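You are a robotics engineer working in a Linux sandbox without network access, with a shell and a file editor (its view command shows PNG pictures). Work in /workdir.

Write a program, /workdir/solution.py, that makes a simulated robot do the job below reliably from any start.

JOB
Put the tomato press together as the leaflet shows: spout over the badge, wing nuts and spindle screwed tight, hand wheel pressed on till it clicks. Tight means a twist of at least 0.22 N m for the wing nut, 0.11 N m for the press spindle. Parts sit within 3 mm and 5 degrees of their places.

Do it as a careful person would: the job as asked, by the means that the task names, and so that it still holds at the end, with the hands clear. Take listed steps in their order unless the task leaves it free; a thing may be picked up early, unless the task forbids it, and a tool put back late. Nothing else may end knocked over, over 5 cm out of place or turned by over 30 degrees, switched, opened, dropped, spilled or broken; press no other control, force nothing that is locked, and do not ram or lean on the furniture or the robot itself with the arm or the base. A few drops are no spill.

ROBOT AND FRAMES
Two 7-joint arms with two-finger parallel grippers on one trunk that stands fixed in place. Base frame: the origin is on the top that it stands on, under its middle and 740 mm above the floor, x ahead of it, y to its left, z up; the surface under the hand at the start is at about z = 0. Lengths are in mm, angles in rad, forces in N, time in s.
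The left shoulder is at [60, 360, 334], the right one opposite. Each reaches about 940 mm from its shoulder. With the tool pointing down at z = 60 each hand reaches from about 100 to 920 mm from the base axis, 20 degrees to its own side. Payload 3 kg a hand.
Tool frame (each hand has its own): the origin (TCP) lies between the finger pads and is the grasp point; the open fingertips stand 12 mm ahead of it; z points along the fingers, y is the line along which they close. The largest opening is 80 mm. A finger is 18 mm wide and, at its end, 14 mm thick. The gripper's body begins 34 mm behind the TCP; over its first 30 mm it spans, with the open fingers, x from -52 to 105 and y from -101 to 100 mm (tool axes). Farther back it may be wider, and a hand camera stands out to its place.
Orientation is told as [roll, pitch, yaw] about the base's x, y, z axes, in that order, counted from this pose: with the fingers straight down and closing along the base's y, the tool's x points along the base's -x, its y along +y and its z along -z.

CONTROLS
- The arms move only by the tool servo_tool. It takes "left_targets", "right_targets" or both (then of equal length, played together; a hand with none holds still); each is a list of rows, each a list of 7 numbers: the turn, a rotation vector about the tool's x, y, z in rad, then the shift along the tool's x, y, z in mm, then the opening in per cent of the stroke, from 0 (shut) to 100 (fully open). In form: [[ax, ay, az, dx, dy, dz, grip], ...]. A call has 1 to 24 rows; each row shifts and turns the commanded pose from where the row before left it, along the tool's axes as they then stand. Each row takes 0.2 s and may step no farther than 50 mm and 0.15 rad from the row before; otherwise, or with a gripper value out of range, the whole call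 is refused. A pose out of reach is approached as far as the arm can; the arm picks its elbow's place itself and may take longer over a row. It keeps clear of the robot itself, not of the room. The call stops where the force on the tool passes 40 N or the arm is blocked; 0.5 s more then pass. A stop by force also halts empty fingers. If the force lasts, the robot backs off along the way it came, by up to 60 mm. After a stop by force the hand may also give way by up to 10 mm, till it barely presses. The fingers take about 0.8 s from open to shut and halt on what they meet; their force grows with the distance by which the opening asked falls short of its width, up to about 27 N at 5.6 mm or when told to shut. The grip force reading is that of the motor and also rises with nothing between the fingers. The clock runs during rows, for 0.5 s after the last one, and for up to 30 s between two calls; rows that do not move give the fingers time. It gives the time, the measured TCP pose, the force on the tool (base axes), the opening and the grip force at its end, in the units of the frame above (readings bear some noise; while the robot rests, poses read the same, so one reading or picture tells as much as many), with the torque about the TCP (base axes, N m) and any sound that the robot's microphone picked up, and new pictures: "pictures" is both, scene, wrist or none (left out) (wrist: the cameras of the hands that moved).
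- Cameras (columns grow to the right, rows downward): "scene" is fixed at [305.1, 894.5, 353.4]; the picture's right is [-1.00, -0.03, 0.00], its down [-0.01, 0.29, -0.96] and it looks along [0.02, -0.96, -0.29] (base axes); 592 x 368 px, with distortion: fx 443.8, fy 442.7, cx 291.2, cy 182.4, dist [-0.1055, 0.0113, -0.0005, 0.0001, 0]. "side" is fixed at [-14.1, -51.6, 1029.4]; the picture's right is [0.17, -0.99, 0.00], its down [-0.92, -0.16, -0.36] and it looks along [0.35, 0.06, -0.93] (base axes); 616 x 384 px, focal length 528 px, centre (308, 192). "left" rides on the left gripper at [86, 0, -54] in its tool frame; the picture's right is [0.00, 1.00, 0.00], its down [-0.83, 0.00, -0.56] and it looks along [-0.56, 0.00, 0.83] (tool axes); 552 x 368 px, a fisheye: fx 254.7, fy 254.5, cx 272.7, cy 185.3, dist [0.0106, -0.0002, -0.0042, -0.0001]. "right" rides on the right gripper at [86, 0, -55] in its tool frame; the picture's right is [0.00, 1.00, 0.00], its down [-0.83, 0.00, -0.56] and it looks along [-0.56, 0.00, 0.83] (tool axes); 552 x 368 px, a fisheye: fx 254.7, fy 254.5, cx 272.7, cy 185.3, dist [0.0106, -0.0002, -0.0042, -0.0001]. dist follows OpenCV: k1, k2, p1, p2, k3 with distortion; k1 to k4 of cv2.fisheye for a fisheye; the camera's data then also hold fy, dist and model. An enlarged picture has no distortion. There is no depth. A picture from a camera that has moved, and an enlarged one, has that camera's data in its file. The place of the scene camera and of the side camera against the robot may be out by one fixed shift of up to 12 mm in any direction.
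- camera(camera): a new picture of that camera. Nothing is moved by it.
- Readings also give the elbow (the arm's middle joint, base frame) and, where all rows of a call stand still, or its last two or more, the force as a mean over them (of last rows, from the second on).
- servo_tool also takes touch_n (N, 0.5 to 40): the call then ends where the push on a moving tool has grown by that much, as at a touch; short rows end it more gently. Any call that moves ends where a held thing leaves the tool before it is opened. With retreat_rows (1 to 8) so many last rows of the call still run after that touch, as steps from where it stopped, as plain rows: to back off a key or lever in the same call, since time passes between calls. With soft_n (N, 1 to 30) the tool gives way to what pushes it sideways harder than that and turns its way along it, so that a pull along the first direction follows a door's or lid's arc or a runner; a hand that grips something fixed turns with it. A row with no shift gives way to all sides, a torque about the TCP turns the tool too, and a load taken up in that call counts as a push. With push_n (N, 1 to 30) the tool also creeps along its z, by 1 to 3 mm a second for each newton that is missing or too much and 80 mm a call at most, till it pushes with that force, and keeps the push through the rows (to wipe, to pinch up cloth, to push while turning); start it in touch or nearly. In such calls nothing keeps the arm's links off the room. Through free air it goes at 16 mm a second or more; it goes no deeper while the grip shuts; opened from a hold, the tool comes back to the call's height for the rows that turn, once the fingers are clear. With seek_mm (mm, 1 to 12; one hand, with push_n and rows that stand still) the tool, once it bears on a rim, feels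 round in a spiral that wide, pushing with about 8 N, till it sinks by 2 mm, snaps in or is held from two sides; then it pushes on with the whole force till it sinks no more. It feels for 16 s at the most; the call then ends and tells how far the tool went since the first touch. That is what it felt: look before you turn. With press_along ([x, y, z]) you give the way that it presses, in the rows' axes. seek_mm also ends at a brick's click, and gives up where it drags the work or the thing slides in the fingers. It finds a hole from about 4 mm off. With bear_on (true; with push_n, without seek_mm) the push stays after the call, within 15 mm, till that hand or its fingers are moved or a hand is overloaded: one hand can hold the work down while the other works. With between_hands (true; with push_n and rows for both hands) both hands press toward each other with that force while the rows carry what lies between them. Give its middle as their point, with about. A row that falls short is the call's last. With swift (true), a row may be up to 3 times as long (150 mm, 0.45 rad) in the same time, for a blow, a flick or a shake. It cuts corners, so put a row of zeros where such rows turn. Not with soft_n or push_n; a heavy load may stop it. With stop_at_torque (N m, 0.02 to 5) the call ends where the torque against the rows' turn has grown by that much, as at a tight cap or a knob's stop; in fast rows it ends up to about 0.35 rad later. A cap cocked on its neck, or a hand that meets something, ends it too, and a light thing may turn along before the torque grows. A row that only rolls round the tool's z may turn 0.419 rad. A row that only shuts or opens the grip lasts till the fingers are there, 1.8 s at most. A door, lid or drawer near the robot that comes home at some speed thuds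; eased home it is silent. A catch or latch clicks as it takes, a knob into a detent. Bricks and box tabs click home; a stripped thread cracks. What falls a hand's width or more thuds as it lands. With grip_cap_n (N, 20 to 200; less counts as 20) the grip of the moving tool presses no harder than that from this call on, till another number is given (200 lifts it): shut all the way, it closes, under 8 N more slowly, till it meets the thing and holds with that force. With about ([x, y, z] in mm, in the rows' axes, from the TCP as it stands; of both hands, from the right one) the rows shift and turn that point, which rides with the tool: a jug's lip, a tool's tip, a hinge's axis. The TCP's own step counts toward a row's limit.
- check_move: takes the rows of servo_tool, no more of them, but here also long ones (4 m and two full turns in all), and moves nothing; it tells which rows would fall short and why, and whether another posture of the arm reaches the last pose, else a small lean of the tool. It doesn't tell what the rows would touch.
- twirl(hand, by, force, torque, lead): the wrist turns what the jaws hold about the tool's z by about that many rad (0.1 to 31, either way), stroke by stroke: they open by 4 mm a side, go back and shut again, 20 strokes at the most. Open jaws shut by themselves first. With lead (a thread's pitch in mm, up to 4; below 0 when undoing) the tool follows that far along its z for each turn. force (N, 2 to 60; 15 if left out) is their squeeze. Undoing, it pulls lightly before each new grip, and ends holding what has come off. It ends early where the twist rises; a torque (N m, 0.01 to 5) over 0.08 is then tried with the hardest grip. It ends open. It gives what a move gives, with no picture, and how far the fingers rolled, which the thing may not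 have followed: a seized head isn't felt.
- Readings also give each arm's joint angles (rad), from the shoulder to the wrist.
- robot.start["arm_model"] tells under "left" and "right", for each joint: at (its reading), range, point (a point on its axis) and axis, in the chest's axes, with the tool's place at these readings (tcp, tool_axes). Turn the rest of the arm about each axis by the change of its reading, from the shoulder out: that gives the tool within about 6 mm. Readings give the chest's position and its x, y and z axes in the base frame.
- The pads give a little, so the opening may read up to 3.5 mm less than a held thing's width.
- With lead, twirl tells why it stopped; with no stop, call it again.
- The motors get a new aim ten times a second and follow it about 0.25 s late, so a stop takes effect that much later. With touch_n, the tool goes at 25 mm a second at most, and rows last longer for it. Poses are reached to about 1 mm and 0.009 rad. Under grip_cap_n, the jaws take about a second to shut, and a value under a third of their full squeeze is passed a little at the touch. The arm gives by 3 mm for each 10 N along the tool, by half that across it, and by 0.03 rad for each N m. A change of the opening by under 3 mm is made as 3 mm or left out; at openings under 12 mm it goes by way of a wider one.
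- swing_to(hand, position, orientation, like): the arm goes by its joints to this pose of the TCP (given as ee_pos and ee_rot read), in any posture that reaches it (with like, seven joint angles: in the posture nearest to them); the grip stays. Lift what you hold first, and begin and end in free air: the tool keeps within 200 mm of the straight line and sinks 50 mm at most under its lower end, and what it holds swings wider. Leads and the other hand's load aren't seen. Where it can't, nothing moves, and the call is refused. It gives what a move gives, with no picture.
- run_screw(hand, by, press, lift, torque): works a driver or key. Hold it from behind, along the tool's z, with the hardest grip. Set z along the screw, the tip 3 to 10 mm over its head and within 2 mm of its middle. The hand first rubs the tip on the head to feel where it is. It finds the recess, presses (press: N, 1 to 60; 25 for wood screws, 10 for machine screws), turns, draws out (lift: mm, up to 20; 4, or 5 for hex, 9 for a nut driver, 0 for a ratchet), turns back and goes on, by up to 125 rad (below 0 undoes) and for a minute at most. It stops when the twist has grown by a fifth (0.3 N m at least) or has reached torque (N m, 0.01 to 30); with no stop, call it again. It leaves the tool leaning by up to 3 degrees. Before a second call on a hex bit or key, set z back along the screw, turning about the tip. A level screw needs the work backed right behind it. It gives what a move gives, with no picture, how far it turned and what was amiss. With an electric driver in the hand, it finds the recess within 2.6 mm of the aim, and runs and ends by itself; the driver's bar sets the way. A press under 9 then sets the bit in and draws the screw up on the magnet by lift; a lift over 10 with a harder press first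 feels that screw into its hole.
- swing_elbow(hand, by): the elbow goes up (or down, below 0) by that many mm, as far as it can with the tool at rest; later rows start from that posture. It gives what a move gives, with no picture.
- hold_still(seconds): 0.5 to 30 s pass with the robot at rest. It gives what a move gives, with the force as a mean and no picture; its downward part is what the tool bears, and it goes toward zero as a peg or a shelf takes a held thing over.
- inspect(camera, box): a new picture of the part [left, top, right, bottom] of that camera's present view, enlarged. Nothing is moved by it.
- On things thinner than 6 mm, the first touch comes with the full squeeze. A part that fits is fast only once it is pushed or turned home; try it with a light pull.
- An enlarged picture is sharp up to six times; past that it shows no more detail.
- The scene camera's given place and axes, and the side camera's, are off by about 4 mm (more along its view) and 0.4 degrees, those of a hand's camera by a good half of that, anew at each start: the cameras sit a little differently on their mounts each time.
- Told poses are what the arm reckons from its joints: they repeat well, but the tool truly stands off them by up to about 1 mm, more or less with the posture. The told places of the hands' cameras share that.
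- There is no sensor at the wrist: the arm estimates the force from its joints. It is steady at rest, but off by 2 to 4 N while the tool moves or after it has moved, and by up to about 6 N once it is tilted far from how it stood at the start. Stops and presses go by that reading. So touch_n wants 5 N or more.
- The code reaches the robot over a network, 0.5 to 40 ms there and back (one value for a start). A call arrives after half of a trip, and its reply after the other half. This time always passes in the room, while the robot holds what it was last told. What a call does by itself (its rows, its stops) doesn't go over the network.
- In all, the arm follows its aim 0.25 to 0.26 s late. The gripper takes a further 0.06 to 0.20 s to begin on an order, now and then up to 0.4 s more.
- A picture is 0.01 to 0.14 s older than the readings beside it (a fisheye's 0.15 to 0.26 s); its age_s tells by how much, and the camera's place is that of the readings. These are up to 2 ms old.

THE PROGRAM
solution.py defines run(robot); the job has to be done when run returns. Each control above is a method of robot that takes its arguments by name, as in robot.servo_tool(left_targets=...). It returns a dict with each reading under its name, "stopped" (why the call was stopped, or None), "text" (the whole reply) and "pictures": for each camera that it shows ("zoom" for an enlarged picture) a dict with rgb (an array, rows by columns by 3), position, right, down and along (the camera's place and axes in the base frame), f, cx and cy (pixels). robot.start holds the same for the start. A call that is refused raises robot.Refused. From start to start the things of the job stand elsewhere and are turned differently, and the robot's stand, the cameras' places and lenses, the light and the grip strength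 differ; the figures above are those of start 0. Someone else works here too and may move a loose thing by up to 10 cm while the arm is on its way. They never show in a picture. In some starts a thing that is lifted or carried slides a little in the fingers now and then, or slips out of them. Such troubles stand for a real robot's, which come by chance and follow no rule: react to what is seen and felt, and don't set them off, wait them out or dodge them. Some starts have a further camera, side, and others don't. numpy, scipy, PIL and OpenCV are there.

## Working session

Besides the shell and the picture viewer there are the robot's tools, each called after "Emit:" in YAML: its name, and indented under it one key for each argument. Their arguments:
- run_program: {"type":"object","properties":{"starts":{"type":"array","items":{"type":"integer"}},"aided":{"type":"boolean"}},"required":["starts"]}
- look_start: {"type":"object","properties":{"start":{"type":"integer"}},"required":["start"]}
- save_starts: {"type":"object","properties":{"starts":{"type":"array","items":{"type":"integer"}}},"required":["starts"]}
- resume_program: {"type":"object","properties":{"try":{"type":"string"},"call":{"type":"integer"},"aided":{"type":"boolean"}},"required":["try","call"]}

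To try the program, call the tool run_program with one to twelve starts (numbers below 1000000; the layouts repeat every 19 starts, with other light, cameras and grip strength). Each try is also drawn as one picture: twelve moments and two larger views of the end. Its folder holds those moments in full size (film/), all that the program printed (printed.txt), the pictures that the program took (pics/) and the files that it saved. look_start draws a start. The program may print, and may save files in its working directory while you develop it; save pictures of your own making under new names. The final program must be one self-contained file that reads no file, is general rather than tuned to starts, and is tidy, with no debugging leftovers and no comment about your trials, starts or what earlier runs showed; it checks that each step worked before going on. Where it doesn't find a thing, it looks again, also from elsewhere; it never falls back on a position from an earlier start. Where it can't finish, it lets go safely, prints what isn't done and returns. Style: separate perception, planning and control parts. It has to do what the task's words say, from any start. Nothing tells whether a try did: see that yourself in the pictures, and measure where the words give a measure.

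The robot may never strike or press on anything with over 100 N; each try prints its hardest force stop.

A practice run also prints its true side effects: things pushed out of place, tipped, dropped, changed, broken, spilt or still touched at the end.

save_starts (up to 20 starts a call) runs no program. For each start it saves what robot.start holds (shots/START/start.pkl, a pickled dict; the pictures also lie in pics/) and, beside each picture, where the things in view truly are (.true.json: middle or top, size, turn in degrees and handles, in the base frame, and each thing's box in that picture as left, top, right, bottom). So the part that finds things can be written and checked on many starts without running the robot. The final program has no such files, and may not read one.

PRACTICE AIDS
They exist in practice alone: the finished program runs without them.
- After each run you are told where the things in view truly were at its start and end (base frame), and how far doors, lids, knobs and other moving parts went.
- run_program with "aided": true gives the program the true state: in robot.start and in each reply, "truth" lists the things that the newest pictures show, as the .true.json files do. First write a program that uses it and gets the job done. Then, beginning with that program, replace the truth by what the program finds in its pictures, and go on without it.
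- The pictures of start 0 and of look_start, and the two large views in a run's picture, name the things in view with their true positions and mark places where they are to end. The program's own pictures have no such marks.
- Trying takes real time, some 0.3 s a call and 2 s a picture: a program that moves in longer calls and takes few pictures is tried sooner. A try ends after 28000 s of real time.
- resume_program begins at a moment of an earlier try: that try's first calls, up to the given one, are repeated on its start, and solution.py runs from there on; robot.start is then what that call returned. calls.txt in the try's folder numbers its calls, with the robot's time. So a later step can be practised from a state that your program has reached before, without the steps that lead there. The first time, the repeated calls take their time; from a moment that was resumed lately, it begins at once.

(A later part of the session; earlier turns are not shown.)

```bash
cd /workdir && cat src/e_zgrasps.py
```

```text
# ======================================================================================
# Planning II: grips, and the moves that bring a part to its place
# ======================================================================================

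PAD_MIDDLE = 3.4
SHUT_IN = 50.0    # nearer than this to the crossbar's outline, a hand hardly gets down to the table


class Grasp(NamedTuple):
    pose: np.ndarray     # of the tool, in the part's frame
    width: float
    cost: float = 0.0

    @property
    def straight(self):
        """Whether the hand is in line with the part."""
        return self.pose[2, 2] < -0.997 and np.linalg.norm(self.pose[:2, 3]) < 4.0


def pinches(point, width, leans, spins=(0.0,), depths=(PAD_MIDDLE, 6.0, 8.0), cost=0.0):
    """Grips across a point of a part. The depth is how far ahead of the TCP that point lies."""
    return [Grasp(shift(*point) @ rot_z(spin) @ rot_y(lean) @ TOOL_DOWN @ shift(z=-depth), width,
                  cost + 0.6 * abs(lean) + 0.25 * (depth - depths[0]))
            for lean in np.radians(leans) for spin in spins for depth in depths]


SLIGHT_LEANS = (0, -15, 15, -30, 30, 45)
ALL_LEANS = (0, *[sign * lean for lean in (15, 30, 40, 50, 62, 75, 90, 110, 130) for sign in (1, -1)])
QUARTER = math.pi / 2
GRASPS = {
    "basin": pinches((0, 0, 9), 10, (0, -15, 15), np.radians(range(30, 151, 20)), (8.5,))
    + pinches((0, 0, 9), 10, (0,), np.radians(range(-180, 1, 30)), (8.5,), cost=2.5),
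    "disc": pinches((0, 0, 18), 23.6, SLIGHT_LEANS),
    "drum": pinches((0, 46.6, 57), 3.0, (0, -15, 15, 30), (0.0, math.pi), (PAD_MIDDLE,)),
    "plate": pinches((0, 0, 46), 23.6, SLIGHT_LEANS + (-45, 60, -60, 75, 90), depths=(PAD_MIDDLE,)),
    "button": pinches((0, 0, 8), 24, ALL_LEANS, depths=(6.0, 8.0)),
    "sleeve": pinches((0, 0, 104), 20, (0,), depths=(PAD_MIDDLE,))
    + pinches((0, 0, 97), 20, ALL_LEANS[1:15], depths=(PAD_MIDDLE, 6.0), cost=0.5),
    "crossbar": pinches((0, 0, 9), 32, SLIGHT_LEANS[:5], depths=(5.0, 7.0))
    + pinches((28, 0, 9), 32, SLIGHT_LEANS[:5], (0.0, math.pi), (5.0, 7.0), cost=2.0)
    + pinches((0, 0, 21), 27.8, (0,), (QUARTER,), (9.9,), cost=4.0),
    "washer": pinches((0, 0, 1.5), 22, (0, -15, 15), depths=(8.0, 9.5, 11.3)),
    "nut": pinches((0, 0, 15), 41.5, ALL_LEANS + (150, -150, 180), (QUARTER,), (PAD_MIDDLE, 6.0, 8.0, 9.2))
    + [Grasp(shift(z=7) @ rot_x(QUARTER) @ g.pose, 14.5, g.cost)
       for g in pinches((0, 0, 0), 14.5, (0,), (0.0, math.pi), (6.0,), cost=3.0)],
    "spindle": pinches((0, 0, 46), 23.6, ALL_LEANS)
    + pinches((0, 0, 22), 12.5, (-90, 90), depths=(PAD_MIDDLE,), cost=3.0),
    "wheel": pinches((0, 0, 20), 56, SLIGHT_LEANS + (-45,), depths=(PAD_MIDDLE, 6.0)),
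}
# With the fingers on both sides of its hub, a wing nut is turned by its wings as with a spanner.
WING_FORK = pinches((0, 0, 12.6), 18.5, (0,), depths=(PAD_MIDDLE,))
FORK_LAG = 0.65    # how far the wings then trail behind the hand


def pad_contacts(points, spots):
    """Where the pads meet a part's points (tool axes) if the TCP is at each of the spots (x, z):
    the y of both pads, how far inside its pad the worse contact lies, and how skew the two contacts are."""
    x, z = points[:, 0] - spots[:, :1], points[:, 2] - spots[:, 1:]
    inside = np.minimum(8.8 - np.abs(x), np.minimum(11.2 - z, z + 5.3))
    swept, recess = (np.abs(x) < 10.5) & (z < 13), np.maximum(0, -0.5 * (z + 6))
    ends, margins, spans = [], [], []
    for side in (-1, 1):
        reach = np.where(swept, side * points[:, 1] - recess, -1e3)
        touching = reach > reach.max(1, keepdims=True) - 0.3
        ends.append(side * reach.max(1))
        margins.append(np.where(touching & swept, inside, -9).max(1))
        spans.append([[np.where(touching, sign * v, -1e3).max(1) for v in (x, z)] for sign in (-1, 1)])
    apart = np.maximum(0, -np.minimum(np.add(spans[0][0], spans[1][1]), np.add(spans[0][1], spans[1][0])))
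    return *ends, np.minimum(*margins), np.hypot(*apart) / np.maximum(ends[1] - ends[0], 1.0)


def closing_frames(body, swerves):
    """Frames whose y axes are the lines worth closing along: the part's own axes, and those made level."""
    frames = []
    for (x, y, z), swerve in itertools.product(body.pose[:3, :3].T, swerves):
        if abs(z) < 0.6:
            across = shift(*body.middle[:2]) @ rot_z(math.atan2(y, x) - QUARTER + swerve)
            frames += [across @ rot_x(roll) for roll in spaced(0.0, math.asin(z), 0.12)[:3] if roll == 0 or abs(roll) > 0.04]
    return frames


def improvised_grasps(body, space, swerves, pitches):
    """Grips on a part as it happens to lie, for which the hand has room."""
    reach, grasps = body.shape.reach, []
    points = body.surface(1.2 if reach < 30 else 2.5).astype(np.float32)
    tips = finger_points(0.02, 3.0)
    tips = tips[tips[:, 2] > FINGER_TIP - 1]
    for ground, pitch in itertools.product(closing_frames(body, swerves), np.radians(pitches)):
        frame, across = ground @ rot_y(pitch) @ TOOL_DOWN, min(reach / 2, 40.0)
        levels = apply(inverse(ground), points)[:, 2]
        levels = spaced(max(levels.min() + 9, levels.max() - 22), max(levels.max() + 6, levels.min() + 18), 0.7)
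        spots = apply(inverse(frame) @ ground, [(u + 5 * math.sin(pitch), 0, level)
                                                for u in np.linspace(-across, across, 11) for level in levels])
        local = apply(inverse(frame), points).astype(np.float32)
        first, second, margin, skew = pad_contacts(local, spots[:, ::2].astype(np.float32))
        spots[:, 1], widths = (first + second) / 2, second - first
        off_middle = np.linalg.norm((apply(frame, spots + (0, 0, PAD_MIDDLE)) - body.middle)[:, :2], axis=1)
        costs = 1.0 + 0.6 * abs(pitch) + 0.9 * np.maximum(0, 4.5 - margin) + 6 * skew + 0.06 * off_middle
        valid = np.flatnonzero((margin > 1.0) & (skew < 0.3) & (widths > 2.5) & (widths < FULL_GAP - 8))
        for play in (-0.5, 3.5):
            spread = np.sign(tips[:, 1:2]) * (0, 1, 0) * (widths[valid, None, None] / 2 + play)
            ends = apply(frame, spots[valid, None] + tips + spread)
            valid = valid[(ends[..., 2] > space.heights.height(ends, 1.5) + 0.8).all(1)]
        valid = valid[np.argsort(costs[valid])]
        for spin in (0, math.pi):
            tools = np.tile(frame @ rot_z(spin), (len(valid), 1, 1))
            tools[:, :3, 3] = apply(frame, spots[valid])
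            fitting = ((spots[valid[k]], k) for k in np.flatnonzero(space.body_free(tools, 1.5)))
            grasps += [Grasp(inverse(body.pose) @ tools[k], widths[valid[k]], costs[valid[k]])
                       for _, k in itertools.islice(spread_out(fitting, 3.0), 2)]
    return grasps


class Place(NamedTuple):
    """Somewhere for a part to be: all the poses that will do."""

    poses: list
    entry: float = 0.0
    drop: float = 0.0
    support: Body = None
    straight: bool = False     # whether the hand must be in line with the part
    cost: float = 0.0
    righting: np.ndarray = np.eye(4)    # how the part tips once it is let go


class Hold(NamedTuple):
    """A hand on a part."""

    part: np.ndarray
    grasp: Grasp
    opening: float
    rise: float
    cost: float
    joints: np.ndarray = None
    hover: np.ndarray = None

    @property
    def tool(self):
        return moved(self.part @ self.grasp.pose, self.rise * UP)


class Move(NamedTuple):
    side: str
    pick: Hold
    put: Hold
    place: Place

    @property
    def cost(self):
        return self.pick.cost + self.put.cost + self.pick.grasp.cost + self.place.cost


def hand_points(gap, load=None, grasp=None):
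    """Points on the hand, and on a shape that it holds, in the tool's frame."""
    points = [HAND.surface(12.0), finger_points(gap, 8.0)]
    if load is not None:
        points.append(apply(inverse(grasp), load.surface(9.0)))
    return np.concatenate(points)


def clears_part(shape, hold):
    """Whether the open hand can come straight down to its hold without touching the part."""
    points = np.concatenate([finger_points(hold.opening, 3.0), PALM])
    lifted = apply(hold.grasp.pose, points) + np.array([-1.2, 2, 5, 9, 14, 22, 34])[:, None, None] * hold.part[2, :3]
    return not shape.contains(lifted, -1.5).any()


class MovePlanner:
    """Finds the first of the moves that take one part to its goal."""

    def __init__(self, body, spaces, grasps=None):
        self.body, self.spaces, self.grasps = body, spaces, grasps or GRASPS[body.kind]
        self.start = self._place_at(body.pose)
        self._fitting, self._reached = {}, {}

    def improvise(self, thorough=False):
        """Also consider the grips that suit the part only as it lies now."""
        options = ((0.0, -0.14, 0.14, -0.27, 0.27), range(-55, 56, 5)) if thorough else ((0.0,), range(-45, 46, 15))
        self.grasps = self.grasps + improvised_grasps(self.body, self.spaces["left"], *options)

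    def start_in_hand(self, side, grasp):
        """Plan from the part being held already."""
        self.start, self.grasps = Place([]), self.grasps + [grasp]
        hold, key = Hold(self.body.pose, grasp, grasp.width, 0.0, 0.0), (id(self.start), len(self.grasps) - 1)
        self._fitting[key] = self.start, [hold]
        self._reached.update({(s, *key): hold if s == side else None for s in SIDES})

    def _fitting_holds(self, place, index):
        """The holds with one grasp for which the hand has room."""
        key = id(place), index
        if key not in self._fitting:
            grasp, space, holds = self.grasps[index], self.spaces["left"], {}
            tools = np.reshape(place.poses, (-1, 4, 4)) @ grasp.pose
            for rise, play in itertools.product(sorted({0.0, place.drop / 2, place.drop}), (6.0, 3.5)):
                opening = min(max(grasp.width + 2 * play, 13.0), FULL_GAP)
                todo = np.array([k for k, tool in enumerate(tools) if k not in holds and tool[2, 2] < 0.2], int)
                poses = shift(z=rise) @ tools[todo]
                fits = space.hand_free(poses, opening, 1.5)
                fits[fits] = space.fingers_free(poses[fits], grasp.width - 1, 0.0)
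                roomy = space.hand_free(poses[fits], opening, 4.5)
                for k, easy in zip(todo[fits], roomy):
                    cost = 0.2 * rise + 0.2 * (6 - play) + (0.0 if easy else 1.0) + 0.5 * (1 + tools[k, 2, 2])
                    cost += 4.0 * abs(tools[k, 2, 1])
                    holds[k] = Hold(place.poses[k], grasp, opening, rise, cost)
            self._fitting[key] = place, sorted(holds.values(), key=lambda hold: hold.cost)
        return self._fitting[key][1]

    def _best_hold(self, side, place, index):
        key = side, id(place), index
        if key not in self._reached:
            space, holds = self.spaces[side], self._fitting_holds(place, index)
            joints, strain = space.best_postures([hold.tool for hold in holds], wrist_room=place.straight)
            ranked = [hold._replace(joints=q, cost=hold.cost + s) for hold, q, s in zip(holds, joints, strain) if s < np.inf]
            ranked.sort(key=lambda hold: hold.cost)
            checked = (self._with_hover(space, hold, place) for hold in ranked[:8])
            self._reached[key] = next((hold for hold in checked if hold), None)
        return self._reached[key]

    def _with_hover(self, space, hold, place):
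        for opening in (hold.opening, hold.opening + 10):
            hold = hold._replace(opening=min(opening, FULL_GAP))
            if clears_part(self.body.shape, hold) and space.hand_free([hold.tool], hold.opening, 1.5)[0]:
                points = hand_points(hold.opening, self.body.shape, hold.grasp.pose)
                hover = space.rise_clear(hold.joints, points, max(place.entry + 20, 45))
                return None if hover is None else hold._replace(hover=hover)
        return None

    def carry(self, start, end):
        """The cheapest single move between two places, or None."""
        bounds = []
        for index, grasp in enumerate(self.grasps):
            if (grasp.straight or not end.straight) and self._fitting_holds(start, index) \
                    and self._fitting_holds(end, index):
                least = sum(self._fitting_holds(place, index)[0].cost for place in (start, end))
                bounds.append((least + grasp.cost + end.cost, index))
        best = None
        for bound, index in sorted(bounds):
            if best and best.cost < bound + 1.5:
                break
            for side in self.spaces:
                pick = self._best_hold(side, start, index)
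                put = pick and self._best_hold(side, end, index)
                if put and (not best or Move(side, pick, put, end).cost < best.cost):
                    best = Move(side, pick, put, end)
        return best

    def _place_at(self, pose):
        return Place(look_alikes(self.body.kind, pose))

    def _by_way_of(self, start, stands, goal):
        best = None
        for stand in stands:
            if best and best.cost < stand.cost + 6:
                break
            move = self.carry(start, stand)
            if move and (not best or move.cost < best.cost) and self.carry(self._place_at(move.put.part @ stand.righting), goal):
                best = move
        return best

    def first_move(self, goal, stands, spots):
        """Straight to the goal; else to a stand where the part is gripped anew; else to an open spot."""
        move = self.carry(self.start, goal) or self._by_way_of(self.start, stands(), goal)
        for spot in [] if move else spots():
            move = self.carry(self.start, spot)
            there = move and self._place_at(move.put.part)
            if move and (self.carry(there, goal) or self._by_way_of(there, stands(), goal)):
                return move
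            move = None
        return move

    def any_move(self, places):
        return next(filter(None, (self.carry(self.start, place) for place in places)), None)

    def hold_from_above(self):
        """The side, and its hold, with which to turn or press the part where it is; or None."""
        place = Place(look_alikes(self.body.kind, self.body.upright_pose), straight=True)
        index = next(k for k, grasp in enumerate(self.grasps) if grasp.straight)
        holds = [(side, self._best_hold(side, place, index)) for side in self.spaces]
        return min((found for found in holds if found[1]), key=lambda found: found[1].cost, default=None)


def plan_move(body, goal, scene, spaces, holder=None):
    """The next move that takes a part toward its goal or, without a goal, to an open spot; or None.
    holder: the side and the grasp, if it is held already."""
    planner, heights = MovePlanner(body, spaces), spaces["left"].heights
    stands = functools.lru_cache(None)(lambda: stands_for(body, scene, heights))
    spots = functools.lru_cache(None)(lambda: spots_for(body, scene, heights))

    def search():
        return planner.first_move(goal, stands, spots) if goal else planner.any_move(spots())

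    if holder:
        planner.start_in_hand(*holder)
        return search() or planner.any_move(spots())
    if tilt_of(body.pose) > 0.05:
        planner.improvise()
    move = search()
    if not move:
        planner.improvise(thorough=True)
    return move or search()


def all_yaws(pose):
    return [shift(*pose[:3, 3]) @ rot_z(a) @ placed(pose, (0, 0, 0)) for a in circle_of(24)]


def seat_of(fit, scene):
    return upright(scene.part(fit.mate).pose) @ shift(*fit.seat)


def goal_of(fit, scene):
    """Where a part is to be brought; screwing or pressing it home comes after that."""
    pose = moved(seat_of(fit, scene), fit.stand_off * UP)
    support = scene.part(fit.guide or fit.mate)
    if fit.guide:
        pose = placed(pose, [*support.pose[:2, 3], pose[2, 3]])
    poses = look_alikes(fit.kind, pose) if fit.kind in ("basin", "crossbar") else all_yaws(shift(*pose[:3, 3]))
    return Place(poses, fit.entry - fit.stand_off, fit.drop, support, straight=fit.stand_off > 0)


def height_over_seat(body, fit, scene):
    """How far a part is above its seat, if it is in line with it and turned the right way; else infinity.
    A part that is driven home is loose at first, and cannot be out of line once it has gone in."""
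    offset = inverse(seat_of(fit, scene)) @ body.upright_pose
    height = offset[2, 3]
    aside, tilt = 2.2 if fit.guide else 2.6, 0.075
    if fit.stand_off:
        aside, tilt = (3.5, 0.15) if height > fit.stand_off - 2 else (5.0, 0.25)
    turned = fit.kind == "basin" and abs(yaw_of(offset)) > 0.07
    if turned or np.linalg.norm(offset[:2, 3]) > aside or tilt_of(body.pose) > tilt or height < -3.0:
        return math.inf
    return height


def ground_points(scene, near):
    """Points on the boards and on the table, clear of the press: the nearest first, but those under a shoulder late."""
    across = [board.pose[1, 3] for board in scene.boards] or [0.0]
    points = grid_over([(170, min(across) - 90), (530, max(across) + 90)], 45.0)
    points = points[~scene.built[0].covers(points, -SHUT_IN - 15)]
    cramped = np.maximum(0, 270 - np.linalg.norm(np.abs(points[:, :2]) - SHOULDER, axis=1))
    points = points[np.argsort(np.linalg.norm(points - near, axis=1) + 3 * cramped)]
    return points + scene.ground(points + BOARD_TOP * UP)[:, None] * UP


def has_room(shape, pose, scene, heights, margin):
    """Whether a part at this pose has level, empty ground under and around it."""
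    points = apply(pose, shape.surface(9.0))
    level = points[:, 2].min()
    return heights.height(points, margin).max() < level + 2 and \
        scene.ground(points * (1, 1, 0) + BOARD_TOP * UP, 8.0).min() > level - 3


def spread_out(places, apart):
    """Those of the (point, anything) pairs that are not close to an earlier one."""
    kept = []
    for point, value in places:
        if all(np.linalg.norm(point - other) > apart for other in kept):
            kept.append(point)
            yield point, value


def stands_for(body, scene, heights):
    """Where a part may be stood upright, to be gripped anew from above. A nut also rights itself from a lean."""
    if body.kind in ("spindle", "sleeve"):
        tubes = [board for board in scene.boards if (body.kind, board.kind) == ("spindle", "peg board")]
        return [Place(all_yaws(shift(*apply(board.pose @ TUBE, (0, 0, 10)))), 32.0, 6.0, board) for board in tubes]
    options = ((point, [pose for pose in all_yaws(shift(*point)) if has_room(body.shape, pose, scene, heights, 14.0)])
               for point in ground_points(scene, body.middle))
    stands = []
    for point, poses in spread_out((option for option in options if option[1]), 80.0):
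        groups = [[pose] for pose in poses[::2]] if body.kind == "basin" else [poses]
        for group, lean in itertools.product(groups, (0.0, 0.22, 0.44) if body.kind == "nut" else (0.0,)):
            tipped = shift(y=-body.shape.high[1]) @ rot_x(lean) @ shift(y=body.shape.high[1])
            cost = 3.0 + np.linalg.norm(point - body.middle) / 300 + lean
            stands.append(Place([pose @ tipped for pose in group], cost=cost, righting=inverse(tipped)))
    return stands


def spots_for(body, scene, heights):
    """Where a part may be laid down with room around it: as it lies now, or a nut flat on its side."""
    lies = [rot_x(QUARTER)] * (body.kind == "nut") + [body.pose]

    def poses_at(point):
        for lie, yaw in itertools.product(lies, circle_of(4)):
            pose = rot_z(yaw - yaw_of(lie @ rot_y(-QUARTER))) @ lie
            pose = moved(pose, point - apply(pose, body.shape.middle))
            pose = moved(pose, (point[2] - apply(pose, body.shape.surface(3.0))[:, 2].min()) * UP)
            if has_room(body.shape, pose, scene, heights, 27.0):
                yield pose

    options = ((point, list(poses_at(point))) for point in ground_points(scene, (360, 0.7 * body.middle[1], 0)))
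    spread = spread_out((option for option in options if option[1]), 80.0)
    return [Place([pose], drop=6.0) for _, poses in itertools.islice(spread, 7) for pose in poses]
```

```bash
cd /workdir && cat src/f_control.py
```

```text
# ======================================================================================
# Control I: one arm's motions, grip and camera
# ======================================================================================

TOUCH, BUMP = 7.0, 15.0    # forces (N) that end a careful move, and a move through what should be air


class Trouble(Exception):
    """A step that did not go as planned."""


class Arm:
    """Drives one arm and keeps track of its state and of what it holds."""

    ROW_SHIFT, ROW_TURN, ROW_ROLL, ROWS = 40.0, 0.14, 0.4, 24
    FIELD = np.array([[-180.0, -170.0], [180.0, 165.0]])    # the useful part of the fisheye picture

    def __init__(self, robot, side):
        self.robot, self.side = robot, side
        self.model = Kinematics(side, robot.start)
        self.load = None
        self.read(robot.start)
        self.take(None, np.eye(4))
        self.opening = self.gap
        self.lens = robot.start["pictures"][side]
        self.told_mount = placed(CAMERA_MOUNT, apply(inverse(self.pose), self.lens["position"]))
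        self.mount_error, self.wood = np.eye(4), np.zeros(2)

    def read(self, reply):
        def value(name):
            return np.array(reply[f"{self.side}_{name}"], float)

        self.reply = reply
        self.pose = pose_from_reading(value("ee_pos"), value("ee_rot"))
        self.joints, self.gap = value("joint angles"), float(value("finger_gap"))
        self.force, self.torque = value("ft_force"), value("torque")
        if self.load and self.gap < self.load_width / 4:
            lost, self.load = self.load, None
            raise Trouble(f"the {lost.kind} slipped out of the fingers")

    def points(self):
        return hand_points(self.gap, self.load and self.load.shape, inverse(self.grip))

    def blockers(self, tool):
        held = [(self.load.shape, tool @ self.grip)] if self.load else []
        return [(FINGER, tool @ frame) for frame in finger_frames(self.gap)] + held

    def rows(self, rows, **options):
        """Play rows of (turn, shift) in the tool's axes. Returns why they were stopped, or None."""
        grip = float(np.clip(self.opening / FULL_GAP * 100, 0, 100))
        for first in range(0, len(rows), self.ROWS):
            targets = [[*map(float, row), grip] for row in rows[first:first + self.ROWS]]
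            self.read(self.robot.servo_tool(**{self.side + "_targets": targets}, pictures="none", **options))
            if self.reply["stopped"]:
                return self.reply["stopped"]
        return None

    def move(self, *way, step=ROW_SHIFT, **options):
        """Straight moves of the tool from pose to pose. Returns why they were stopped, or None."""
        rows = []
        for start, goal in zip((self.pose, *way), way):
            change = inverse(start) @ goal
            spin = rotation_vector(change)
            count = int(max(np.linalg.norm(change[:3, 3]) / step, np.linalg.norm(spin) / self.ROW_TURN)) + 1
            rows += [[*spin / count, *turn(-spin * k / count)[:3, :3] @ change[:3, 3] / count] for k in range(count)]
        return self.rows(rows, **options)

    def go(self, *way, **options):
        """The same through free air, where nothing should stop the tool."""
        stop = self.move(*way, **options)
        if stop or distance_between(self.pose, way[-1]) > 8:
            self.model.shunned += [] if stop else [self.joints]
            raise Trouble(f"the {self.side} hand did not get where it was sent ({stop or 'out of reach'})")

    def settle(self, goal, point=(0.0, 0.0, 0.0), tolerance=0.35, lean=0.012):
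        """Go to a pose, and correct until the given point of the tool is where that pose has it."""
        self.go(goal, step=25.0)
        for _ in range(5):
            miss, leaning = apply(goal, point) - apply(self.pose, point), angle_between(self.pose, goal) > lean
            if np.linalg.norm(miss[:2]) < tolerance and abs(miss[2]) < 1.0 and not leaning:
                break
            self.go(goal if leaning else moved(self.pose, 0.7 * miss))
        note("settle", _, miss, angle_between(self.pose, goal))

    def lower(self, distance, step, **options):
        """Straight down, or up, in rows of at most one step. Returns why that was stopped, or None."""
        count = int(abs(distance) / step) + 1
        return self.rows([[0, 0, 0, *(-distance / count * self.pose[2, :3])]] * count, **options)

    def feel_down(self, height, step, force=TOUCH):
        """Down to a height, going on after a touch as long as the tool gets deeper. Returns whether it got there."""
        for attempt in range(4):
            before = self.pose[2, 3]
            if before < height + 0.5 or not self.lower(before - height, 1.0 if attempt else step, touch_n=force):
                return True
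            note("touch", self.pose[2, 3] - height, self.force)
            if before - self.pose[2, 3] < 1.5 or self.pose[2, 3] < height + 4 and step <= 1.0:
                break
        return False

    def hop(self, joints):
        """Go to a nearby posture. Returns False if the robot refuses."""
        pose = self.model.tool(joints)
        try:
            self.read(self.robot.swing_to(hand=self.side, position=pose[:3, 3].tolist(),
                                          orientation=angles_of(pose).tolist(), like=joints.tolist()))
        except self.robot.Refused:
            note("refused", self.side, self.joints, joints)
            return False
        if np.abs((self.joints - joints)[[1, 3, 5]]).max() > 0.05: note("swing off", self.side, joints, self.joints - joints, self.pose[:3, 3] - pose[:3, 3])    # DEV
        if self.reply["stopped"]:
            raise Trouble(f"the {self.side} arm was stopped: {self.reply['stopped']}")
        return True

    def swing(self, joints):
        """Go to a posture along the straight line in joint space, in short hops.
        Returns the posture to which the robot refused to go, or None."""
        hops = int((np.abs(joints - self.joints) / [0.7, 0.7, 0.9, 0.7, 1.2, 1.2, 2.9]).max()) + 1
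        waypoints, refusals = list(np.linspace(self.joints, joints, hops + 1)[1:]), 0
        while waypoints:
            if self.hop(waypoints[0]):
                waypoints.pop(0)
            elif refusals < 4 and np.abs(waypoints[0] - self.joints).max() > 0.4:
                refusals += 1
                waypoints.insert(0, (self.joints + waypoints[0]) / 2)
            else:
                return waypoints[0]
        return None

    def set_opening(self, opening, **options):
        self.opening = opening
        self.rows([[0.0] * 6], **options)

    def shut_gently(self, width):
        """Close the fingers on something of about this width, without knocking it."""
        steps = [*spaced(self.gap, max(width - 4, 0.0), 3.5)[1:], 0.0] if width > 12 else [0.0]
        self.opening = 0.0
        targets = [[0.0] * 6 + [float(gap / FULL_GAP * 100)] for gap in steps]
        self.read(self.robot.servo_tool(**{self.side + "_targets": targets}, pictures="none"))

    def twirl(self, angle, thread):
        """Spin what is between the fingers down its thread. Returns how far they rolled, and why they stopped."""
        self.load = None
        self.read(self.robot.twirl(hand=self.side, by=angle, force=15, lead=thread.pitch, torque=thread.snug))
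        self.opening = self.gap
        note("twirl", self.pose[:3, 3], self.gap, {k: v for k, v in self.reply.items() if k in ("fingers rolled", "strokes", "stopped")})
        return self.reply["fingers rolled"], self.reply["stopped"]

    def twist(self):
        """The torque with which things resist a roll of the tool."""
        return -self.torque @ self.pose[:3, 2]

    def take(self, body, grip):
        """Note that the fingers hold this body, at this pose in the tool's frame."""
        self.load, self.load_width, self.last_down = body, self.gap, -self.pose[2, :3]
        self.grip = self.first_grip = grip

    def rest(self, seconds=0.5):
        self.read(self.robot.hold_still(seconds=seconds))

    def offsets_of(self, tool, points):
        """Where points show in the hand camera's fisheye picture, from its centre."""
        local = apply(inverse(tool @ self.told_mount), points)
        angles = np.arctan2(np.hypot(local[..., 0], local[..., 1]), local[..., 2])
        return self.lens["f"] * angles[..., None] * unit(local[..., :2])

    def share_seen(self, tool, points, others):
        """The share of the points that the camera would show with the hand at this pose."""
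        offsets, eye = self.offsets_of(tool, points), (tool @ self.told_mount)[:3, 3]
        seen = ((offsets > self.FIELD[0] + 10) & (offsets < self.FIELD[1] - 10)).all(1)
        for blocker in self.blockers(tool) + others:
            seen[seen] = ~hidden_by(*blocker, points[seen], eye)
        return seen.mean()

    def photo(self, points, margin):
        """An enlarged picture of the points and a margin around them. The arm should be at rest."""
        points = (np.reshape(points, (-1, 1, 3)) + margin * np.r_[np.eye(3), -np.eye(3)]).reshape(-1, 3)
        offsets = np.clip(self.offsets_of(self.pose, points), *self.FIELD)
        half = np.minimum(max(np.ptp(offsets, axis=0).max() / 2, 46), np.ptp(self.FIELD, axis=0) / 2)
        middle = np.clip((offsets.min(0) + offsets.max(0)) / 2, self.FIELD[0] + half, self.FIELD[1] - half)
        return self.zoom(middle - half, middle + half)

    def zoom(self, low, high):
        """An enlarged picture of a part of the fisheye's, given by its corners' offsets from the centre."""
        frame = [int(v) for v in np.r_[low, high] + [self.lens["cx"], self.lens["cy"]] * 2]
        picture = self.robot.inspect(camera=self.side, box=frame)["pictures"]["zoom"]
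        view = View(np.asarray(picture["rgb"]), camera_pose(picture) @ self.mount_error, picture["f"],
                    (picture["cx"] - 0.5, picture["cy"] - 0.5), self.blockers(self.pose))
        view.wood = self.wood
        return view

    def calibrate(self):
        """Find how the camera really sits on the hand, from pictures of the finger pads."""
        self.mount_error, shots = np.eye(4), []
        for gap in (24.0, 76.0):
            self.set_opening(gap)
            self.rest()
            for side in (-1, 1):
                view = self.photo(apply(self.pose, (0, side * (gap / 2 + 5), 2)), 21.0)
                view.pose = self.told_mount
                shots.append((view, pad_edges(self.gap, side)))
        error, support = true_mount(shots)
        note("mount", self.side, error[:3, 3], support)
        if support > 0.6:
            self.mount_error = error
        return support > 0.6
```

```bash
cd /workdir && cat src/g_skills.py
```

```text
# ======================================================================================
# Control II: both arms among the things on the table
# ======================================================================================

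TALLEST_LOOSE_THING = 160.0


class Rig:
    """Moves the arms without collisions."""

    def __init__(self, robot, scene):
        self.scene = scene
        self.arms = {side: Arm(robot, side) for side in SIDES}

    def other(self, arm):
        return self.arms["left" if arm.side == "right" else "right"]

    def holder(self):
        """The arm that has a part in its fingers, if any."""
        return next((arm for arm in self.arms.values() if arm.load), None)

    def heights(self, without=()):
        """Until the leaflet has been seen, the far part of the table is kept clear of."""
        heights = HeightMap(self.scene.bodies([*without, *(arm.load for arm in self.arms.values())]))
        heights = heights if self.scene.built else heights.raised(TALLEST_LOOSE_THING, 100.0)
        return heights if self.scene.others else heights.raised(SHAPES["leaflet"].high[2] + 7, 540.0)

    def space(self, arm, heights=None, other_joints=None):
        other = self.other(arm)
        return FreeSpace(heights or self.heights(), self.scene.walls, arm.model, other.model,
                         other.joints if other_joints is None else other_joints)

    def spaces(self, arm):
        """The arm's free space if loose things might stand anywhere, and as they were last seen."""
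        heights = self.heights()
        return self.space(arm, heights.raised(TALLEST_LOOSE_THING, 100.0)), self.space(arm, heights)

    def working_spaces(self, body):
        """Each arm's free space for handling this part, with the other arm parked."""
        heights = self.heights([body])
        return {side: self.space(arm, heights, parking_for(self.other(arm).model, self.scene))
                for side, arm in self.arms.items()}

    def rise(self, arm, spaces):
        """Lift the hand straight up to where it may travel."""
        for _ in range(8):
            for space in spaces:
                top = space.above(arm.joints, arm.points())
                if top is not None:
                    return None if top is arm.joints else arm.go(arm.model.tool(top))
            if spaces[-1].hovers([arm.pose], arm.points())[0]:
                return None
            arm.go(moved(arm.pose, 25 * UP), touch_n=BUMP)

    def cross(self, arm, joints, spaces):
        """Swing from one posture over the things to another one."""
        points = arm.points()
        for _ in range(5):
            path = next(filter(None, (space.path(arm.joints, joints, points) for space in spaces)), None)
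            if path is None:
                break
            refused = next((r for r in map(arm.swing, path) if r is not None), None)
            if refused is None:
                return
            arm.model.shunned.append(refused)
            if spaces[-1].way_free(arm.joints, [arm.pose, arm.model.tool(refused)], points):
                arm.move(arm.model.tool(refused))
            if not spaces[-1].welcome(joints)[0]:
                if distance_between(arm.pose, arm.model.tool(joints)) < 5:
                    return
                break
        raise Trouble(f"the {arm.side} arm finds no way to where it is needed")

    def travel(self, arm, joints):
        """Take the arm to a posture: up, across, and down with care."""
        spaces = self.spaces(arm)
        self.rise(arm, spaces)
        top = spaces[0].above(joints, arm.points())
        self.cross(arm, joints if top is None else top, spaces)
        if distance_between(arm.pose, arm.model.tool(joints)) > 8:
            arm.go(arm.model.tool(joints), step=10.0, touch_n=BUMP)

    def is_parked(self, arm):
        return np.abs(arm.joints - parking_for(arm.model, self.scene)).max() < 0.2

    def park(self, arm):
        if not self.is_parked(arm):
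            self.travel(arm, parking_for(arm.model, self.scene))

    def working_arm(self):
        return min(self.arms.values(), key=self.is_parked)

    def take_turn(self, side):
        """The arm of that side, with the other one out of its way."""
        self.park(self.other(self.arms[side]))
        return self.arms[side]


# ======================================================================================
# Control III: going to look
# ======================================================================================

class Observer:
    """Takes the pictures that tell where things are, and keeps the scene up to date."""

    # The lines across the table along which each hand looks, at first and when something is missing.
    LANES = [{"left": 290, "right": -220}, {"left": 120, "right": -380}, {"left": 440, "right": -50}]
    TABLE_FRAMES = (((-180, -165), (45, 60)), ((-45, -165), (180, 60)))
    ROOM_FRAMES = (((-180, -170), (180, 70)),)
    STEPS_ASIDE = [(0, 0, 0)] + [(reach * math.cos(a), reach * math.sin(a), lift)
                                 for a in circle_of(12) for reach in (45, 80) for lift in (0, 30, 70)]

    def __init__(self, rig):
        self.rig, self.scene = rig, rig.scene

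    def _look_from(self, arm, eye, aim, frames):
        joints = self.rig.spaces(arm)[0].lookout(eye, aim, arm.joints, arm.points())
        if joints is None:
            return []
        self.rig.travel(arm, joints)
        arm.rest()
        return [arm.zoom(*frame) for frame in frames]

    def _sweep(self, side, y):
        """Pictures of a strip of the table from three places, and one of the room behind it."""
        arm = self.rig.take_turn(side)
        if not arm.load:
            arm.set_opening(FULL_GAP)
        views = [view for eye in ((450, y, 420), (210, y + 110, 420), (210, y - 110, 420))
                 for view in self._look_from(arm, eye, (325, y, 0), self.TABLE_FRAMES)]
        wide = [] if self.scene.others else self._look_from(arm, (230, y - 60, 450), (600, y - 170, 50), self.ROOM_FRAMES)
        if views and not arm.wood.any():
            arm.wood[:] = wood_chroma(views)
        return views, wide

    def survey(self, wanted):
        """Look over the whole table, and from more places until the press and the wanted kinds of part are found."""
        views, wide_views = [], []
        holder = self.rig.holder()
        for lanes in self.LANES:
            for side in sorted(SIDES, key=lambda s: self.rig.is_parked(self.rig.arms[s])):
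                near, wide = self._sweep(side, lanes[side])
                views, wide_views = views + near, wide_views + wide
            if wide_views:
                read_walls(self.scene, views + wide_views)
            press_found = read_table(self.scene, views, wide_views, holder and holder.load)
            note("survey", [(b.kind, b.middle.round()) for b in self.scene.bodies()])
            if press_found and set(wanted) <= {body.kind for body in self.scene.loose}:
                return

    def close_views(self, arm, subjects, margin, others):
        """Pictures of each subject (some points) from two places near the hand's pose, to which it returns."""
        home, space, hand = arm.pose, self.rig.space(arm), arm.points()
        points = np.concatenate([subject[::len(subject) // 40 + 1] for subject in subjects])
        poses = [moved(home, step) for step in self.STEPS_ASIDE]
        ways = [[home, placed(home, [*home[:2, 3], pose[2, 3]]), pose] for pose in poses]
        sights = unit([(pose @ CAMERA_MOUNT)[:3, 3] - points.mean(0) for pose in poses])
        shares = np.array([arm.share_seen(pose, points, others) for pose in poses])
        merits = shares / (shares.max() + 0.01) + 0.3 * sights[:, 2] - 0.002 * np.array(self.STEPS_ASIDE)[:, 2]
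        merits[0] += 0.1
        pairs = merits + merits[:, None] + 1.6 * np.minimum(np.arccos(np.clip(sights @ sights.T, -1, 1)), 0.5)
        free = functools.lru_cache(None)(lambda k: k == 0 or space.way_free(arm.joints, ways[k], hand))
        ranked = (divmod(k, len(poses)) for k in np.argsort(-pairs, axis=None))
        views = []
        for k in sorted(set(next(pair for pair in ranked if free(pair[0]) and free(pair[1]))), reverse=True):
            if k:
                arm.go(*ways[k][1:])
            arm.rest()
            views += [arm.photo(subject, margin) for subject in subjects]
            if k:
                arm.go(*ways[k][1::-1])
        return views

    def locate_press(self, views, others=()):
        """Fit the press as it is built so far to close views. Returns how well they confirm it."""
        shape, pose = self.scene.press_shape(), self.scene.built[0].pose
        found, support = best_fit(shape, pose, views, (1e-4, 1e-4, 0.02, 3, 3, 2), others)
        self.scene.shift_press(found @ inverse(pose))
        note("press", found[:3, 3], yaw_of(found), "moved", found[:3, 3] - pose[:3, 3], support)
        return support

    def locate_support(self, arm, hold, place):
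        """Measure where the thing is onto which the held part is to go."""
        support, shape = place.support, arm.load.shape
        middles = [(x, 0, 0) for x in COLUMNS] if arm.load.kind == "crossbar" else [(0, 0, 0)]
        radius = 5.0 if arm.load.kind in ("crossbar", "sleeve", "washer", "nut", "button") else shape.high[0] + 8
        ring = np.array([(radius * math.cos(a), radius * math.sin(a), place.entry + 1) for a in circle_of(12)])
        others = self.scene.blockers([arm.load, support])
        views = self.close_views(arm, [apply(hold.part, ring + middle) for middle in middles], 22.0, others)
        doubt, widest = (1e-4, 1e-4, 0.01, 3, 3, 2), 3.0
        if support in self.scene.built:
            if self.locate_press(views) < 0.35:
                show(views, self.scene.blockers([arm.load]))
                raise Trouble("the press is not where it was")
            doubt, widest = (1e-4, 1e-4, 0.005, 1, 1, 0.7), 1.5
        others = self.scene.blockers([arm.load, support])
        pose, _ = best_fit(support.shape, support.pose, views, doubt, others, widest=widest)
        note("support", support.kind, pose[:3, 3], "moved", pose[:3, 3] - support.pose[:3, 3], _)
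        show(views, [(support.shape, pose)], others)
        support.pose = pose

    def go_above(self, arm, body):
        """Bring a hand that points sideways to where its camera looks down on a part."""
        if arm.pose[2, 2] > -0.8:
            space, points = self.rig.space(arm), arm.points()
            found = (space.lookout(body.middle + (x, 0, 190), body.middle, arm.joints, points) for x in (50, -50, 110))
            joints = next((joints for joints in found if joints is not None), None)
            if joints is not None:
                self.rig.travel(arm, joints)

    def examine(self, arm, body):
        """Measure a loose part's pose from close by; if it is on the press, the press's too."""
        mark = LOOKS[body.kind].mark or body.shape
        subject = np.concatenate([body.surface(9.0), apply(body.pose, mark.surface(2.0 if mark is not body.shape else 9.0))])
        views = self.close_views(arm, [subject], 14.0, self.scene.blockers())
        if self.scene.built[0].covers(body.middle) and body.middle[2] > BASE_TOP:
            self.locate_press(views, [(body.shape, body.pose)])
        area = body.middle[:2] + np.array([[-1], [1]]) * (15 + body.shape.reach / 3)
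        match = Search(body.kind, views, self.scene, area, without=[body]).close_up(body.pose)
        note("examine", body.kind, match.body.middle, tilt_of(match.body.pose), "moved", match.body.middle - body.middle, match.likeness)
        show(views, [(body.shape, match.body.pose)], self.scene.blockers([body]))
        if match.likeness < PLAUSIBLE + 0.1:
            raise Trouble(f"the {body.kind} is not where it was")
        body.pose = match.body.pose

    def measure_grip(self, arm):
        """Measure how the held part sits in the fingers."""
        body = arm.load
        arm.rest()
        view = arm.photo(apply(arm.pose @ arm.grip, body.shape.surface(9.0)), 8.0)
        view.pose, view.blockers = inverse(arm.pose) @ view.pose, arm.blockers(np.eye(4))[:2]
        grip, support = held_pose(body.shape, arm.first_grip, arm.grip, view, [arm.last_down, -arm.pose[2, :3]])
        note("grip", body.kind, arm.gap, (grip @ inverse(arm.first_grip))[:3, 3], rotation_vector(grip @ inverse(arm.first_grip)), support)
        show([view], [(body.shape, grip)])
        arm.grip, arm.last_down = grip, -arm.pose[2, :3]


# ======================================================================================
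# Control IV: taking and placing parts
# ======================================================================================

class Handler:
    """Picks parts up and sets them down."""

    def __init__(self, rig, observer):
        self.rig, self.scene, self.observer = rig, rig.scene, observer

    def approach(self, arm, body, hold, keep_upright=False):
        """Hover over a part and look at it. Returns the tool's pose for the grip, or None if the part
        lies so differently that the grip has to be planned again."""
        arm.set_opening(hold.opening)
        self.rig.travel(arm, hold.hover)
        self.observer.examine(arm, body)
        if not keep_upright:
            self.scene.set_down(body)
        tool = nearest_alike(body.kind, body.upright_pose if keep_upright else body.pose, hold.part) @ hold.grasp.pose
        miss = (tool - hold.tool)[:3, 3] * [1, 1, 0.7]
        if np.linalg.norm(miss) < 3.5 and angle_between(tool, hold.tool) < 0.1:
            return tool
        note("replan", miss, angle_between(tool, hold.tool))
        return None

    def reach(self, arm, body, tool):
        """Bring the open fingers down around a part: right down to the ground, if it is to be taken that low."""
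        tips = apply(tool, finger_points(arm.gap, 3.0))
        grounded = (tips[:, 2] - self.scene.ground(tips)).min() < 2.2
        arm.settle(moved(tool, 22 * UP), tolerance=0.6, lean=0.02)
        stop = arm.lower(arm.pose[2, 3] - tool[2, 3] + 0.2, 2.0, touch_n=TOUCH + 1)
        note("down", bool(stop), arm.pose[:3, 3] - tool[:3, 3], arm.force)
        if arm.pose[2, 3] > tool[2, 3] + 3:
            raise Trouble(f"the fingers met something on their way to the {body.kind}")
        if grounded and not stop:
            stop = arm.lower(6.0, 0.8, touch_n=TOUCH - 1)
            note("grounded", bool(stop), arm.pose[:3, 3] - tool[:3, 3], arm.force)
        elif stop and not grounded:
            arm.lower(-0.8, 1.0)

    def close_on(self, arm, body, hold):
        """Shut the fingers on a part. If they get no good grip, they leave it again. Returns whether they hold it."""
        width = hold.grasp.width
        arm.shut_gently(width)
        note("shut", arm.gap, arm.force)
        by_wing_tips = body.kind == "nut" and width > 38
        least = 39.7 - 0.4 * body.fumbles if by_wing_tips else max(width / 2, width - 5.0) - 0.5
        if least < arm.gap < min(1.5 * width, width + 5.0):
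            return True
        body.fumbles += 1
        self.let_go(arm, hold)
        if body.fumbles % 3 == 0:
            raise Trouble(f"the fingers do not close on the {body.kind} as they should")
        return False

    def pick(self, arm, body, hold, tool):
        """Take a part and lift it. Returns whether it is in the fingers."""
        hover = arm.pose[2, 3]
        self.reach(arm, body, tool)
        if not self.close_on(arm, body, hold):
            return False
        arm.take(body, moved(inverse(arm.pose) @ tool, (0, -(inverse(arm.pose) @ tool)[1, 3], 0)) @ inverse(hold.grasp.pose))
        arm.lower(-12.0, 4.0)
        arm.go(placed(arm.pose, [*arm.pose[:2, 3], hover]), step=20.0)
        self.observer.measure_grip(arm)
        return True

    def insert(self, arm, target, hold, place):
        """Lower the held part onto its seat by feel. Returns whether it got there."""
        tool = target @ inverse(arm.grip)
        arm.settle(moved(tool, (place.entry + 5) * UP), arm.grip[:3, 3], lean=0.008)
        end = hold.rise if place.drop else -3.0
        for height, step in ((max(place.entry - 5, 4), 1.0), (4 + hold.rise, 4.0), (end, 1.0)):
            if not arm.feel_down(tool[2, 3] + height, step):
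                break
        note("inserted", apply(arm.pose, arm.grip[:3, 3]) - target[:3, 3], arm.force, arm.torque)
        return arm.pose[2, 3] < tool[2, 3] + hold.rise + 3.0

    def put(self, arm, hold, place):
        """Take the held part to a place and seat it there, still holding it.
        Returns False if it has shifted in the fingers so far that the move has to be planned again."""
        if has_shifted(arm.grip, hold):
            return False
        self.rig.travel(arm, hold.hover)
        hover, frame = arm.pose, place.support or Body(arm.load.kind, hold.part)
        seat = inverse(frame.pose) @ hold.part
        for _ in range(3):
            if place.support:
                self.observer.locate_support(arm, hold, place)
            self.observer.measure_grip(arm)
            if has_shifted(arm.grip, hold):
                return False
            hold = hold._replace(part=frame.pose @ seat)
            if self.insert(arm, hold.part, hold, place):
                arm.load.pose = hold.part @ place.righting
                return True
            arm.go(placed(arm.pose, [*arm.pose[:2, 3], hover[2, 3]]), hover, step=10.0)
        raise Trouble(f"the {arm.load.kind} does not go into its place")

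    def centre(self, arm):
        """Slide the held part, and whatever it touches, to the middle of the press."""
        aside = (self.scene.built[0].pose - arm.pose @ arm.grip)[:3, 3] * (1, 1, 0)
        note("centre", aside)
        if np.linalg.norm(aside) > 0.6:
            arm.settle(moved(arm.pose, aside + 2.0 * UP), arm.grip[:3, 3], lean=0.02)
            arm.feel_down(arm.pose[2, 3] - 4.0, 1.0)
            arm.load.pose = moved(arm.load.pose, aside)

    def let_go(self, arm, hold):
        arm.load = None
        arm.set_opening(hold.opening)
        note("open", arm.gap, arm.force)
        arm.lower(-12.0, 4.0)
        arm.go(placed(arm.pose, [*arm.pose[:2, 3], arm.model.tool(hold.hover)[2, 3]]), step=25.0)


def has_shifted(grip, hold):
    """Whether a part sits in the fingers so differently that the hand may lack room."""
    change = grip @ hold.grasp.pose
    return np.linalg.norm(change[:3, 3]) > 2.5 or np.linalg.norm(rotation_vector(change)) > 0.07


class Fastener:
    """Screws or presses a part home. The hand is on it already, in line with it."""

    TWIST_RESERVE = 3.0    # the wrist's torque is only an estimate, and includes the fingers' rubbing

    @staticmethod
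    def run_down(arm, thread, height):
        """Spin a part down its thread, for as long as the hand stays over it. Returns whether it came to a stop."""
        start, travel = arm.pose[:3, 3], 0.0
        while travel < height + 2 * thread.pitch:
            rolled, stop = arm.twirl(3 * math.pi, thread)
            if stop or rolled < 0.1 or np.linalg.norm((arm.pose[:3, 3] - start)[:2]) > 2.5:
                return "twist" in str(stop)
            travel += thread.pitch * rolled / (2 * math.pi)
            arm.settle(placed(upright(arm.pose, 0.0, -UP), start - min(travel, height) * UP), tolerance=0.7, lean=0.02)
        return False

    def tighten(self, arm, thread):
        """One stroke in small steps, until the part resists hard, or fairly hard for long. Returns whether it does."""
        arm.rest()
        idle, twists = arm.twist(), [0.0] * 12
        while len(twists) < 76 and not arm.rows([[0, 0, 0.05, 0, 0, 0]]) and arm.model.slack(arm.joints) > 0.03:
            twists.append(arm.twist() - idle)
            if max(twists[-1], 1.5 * np.median(twists[-12:])) > self.TWIST_RESERVE * thread.tight:
                note("tighten", np.array(twists[12:]), arm.gap)
                return True
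        note("tighten FAILED", np.array(twists[12:]), arm.gap)
        return False

    @staticmethod
    def push(arm, force):
        """Push straight down, then ease off. Returns whether something was heard to click."""
        arm.rows([[0.0] * 6] * 15, push_n=force)
        note("push", arm.pose[:3, 3], arm.force, arm.reply.get("heard"))
        clicked = any(sound in str(arm.reply.get("heard")) for sound in ("click", "snap"))
        arm.rows([[0.0] * 6] * 10, push_n=1.0)
        return clicked

    def press(self, arm):
        """Press a part home. Returns whether it clicked, or else holds against a light pull."""
        if self.push(arm, 26.0):
            return True
        holds = bool(arm.lower(-7.0, 0.5, touch_n=TOUCH))
        note("pull", holds, arm.pose[:3, 3], arm.force)
        return self.push(arm, 30.0) or holds
```

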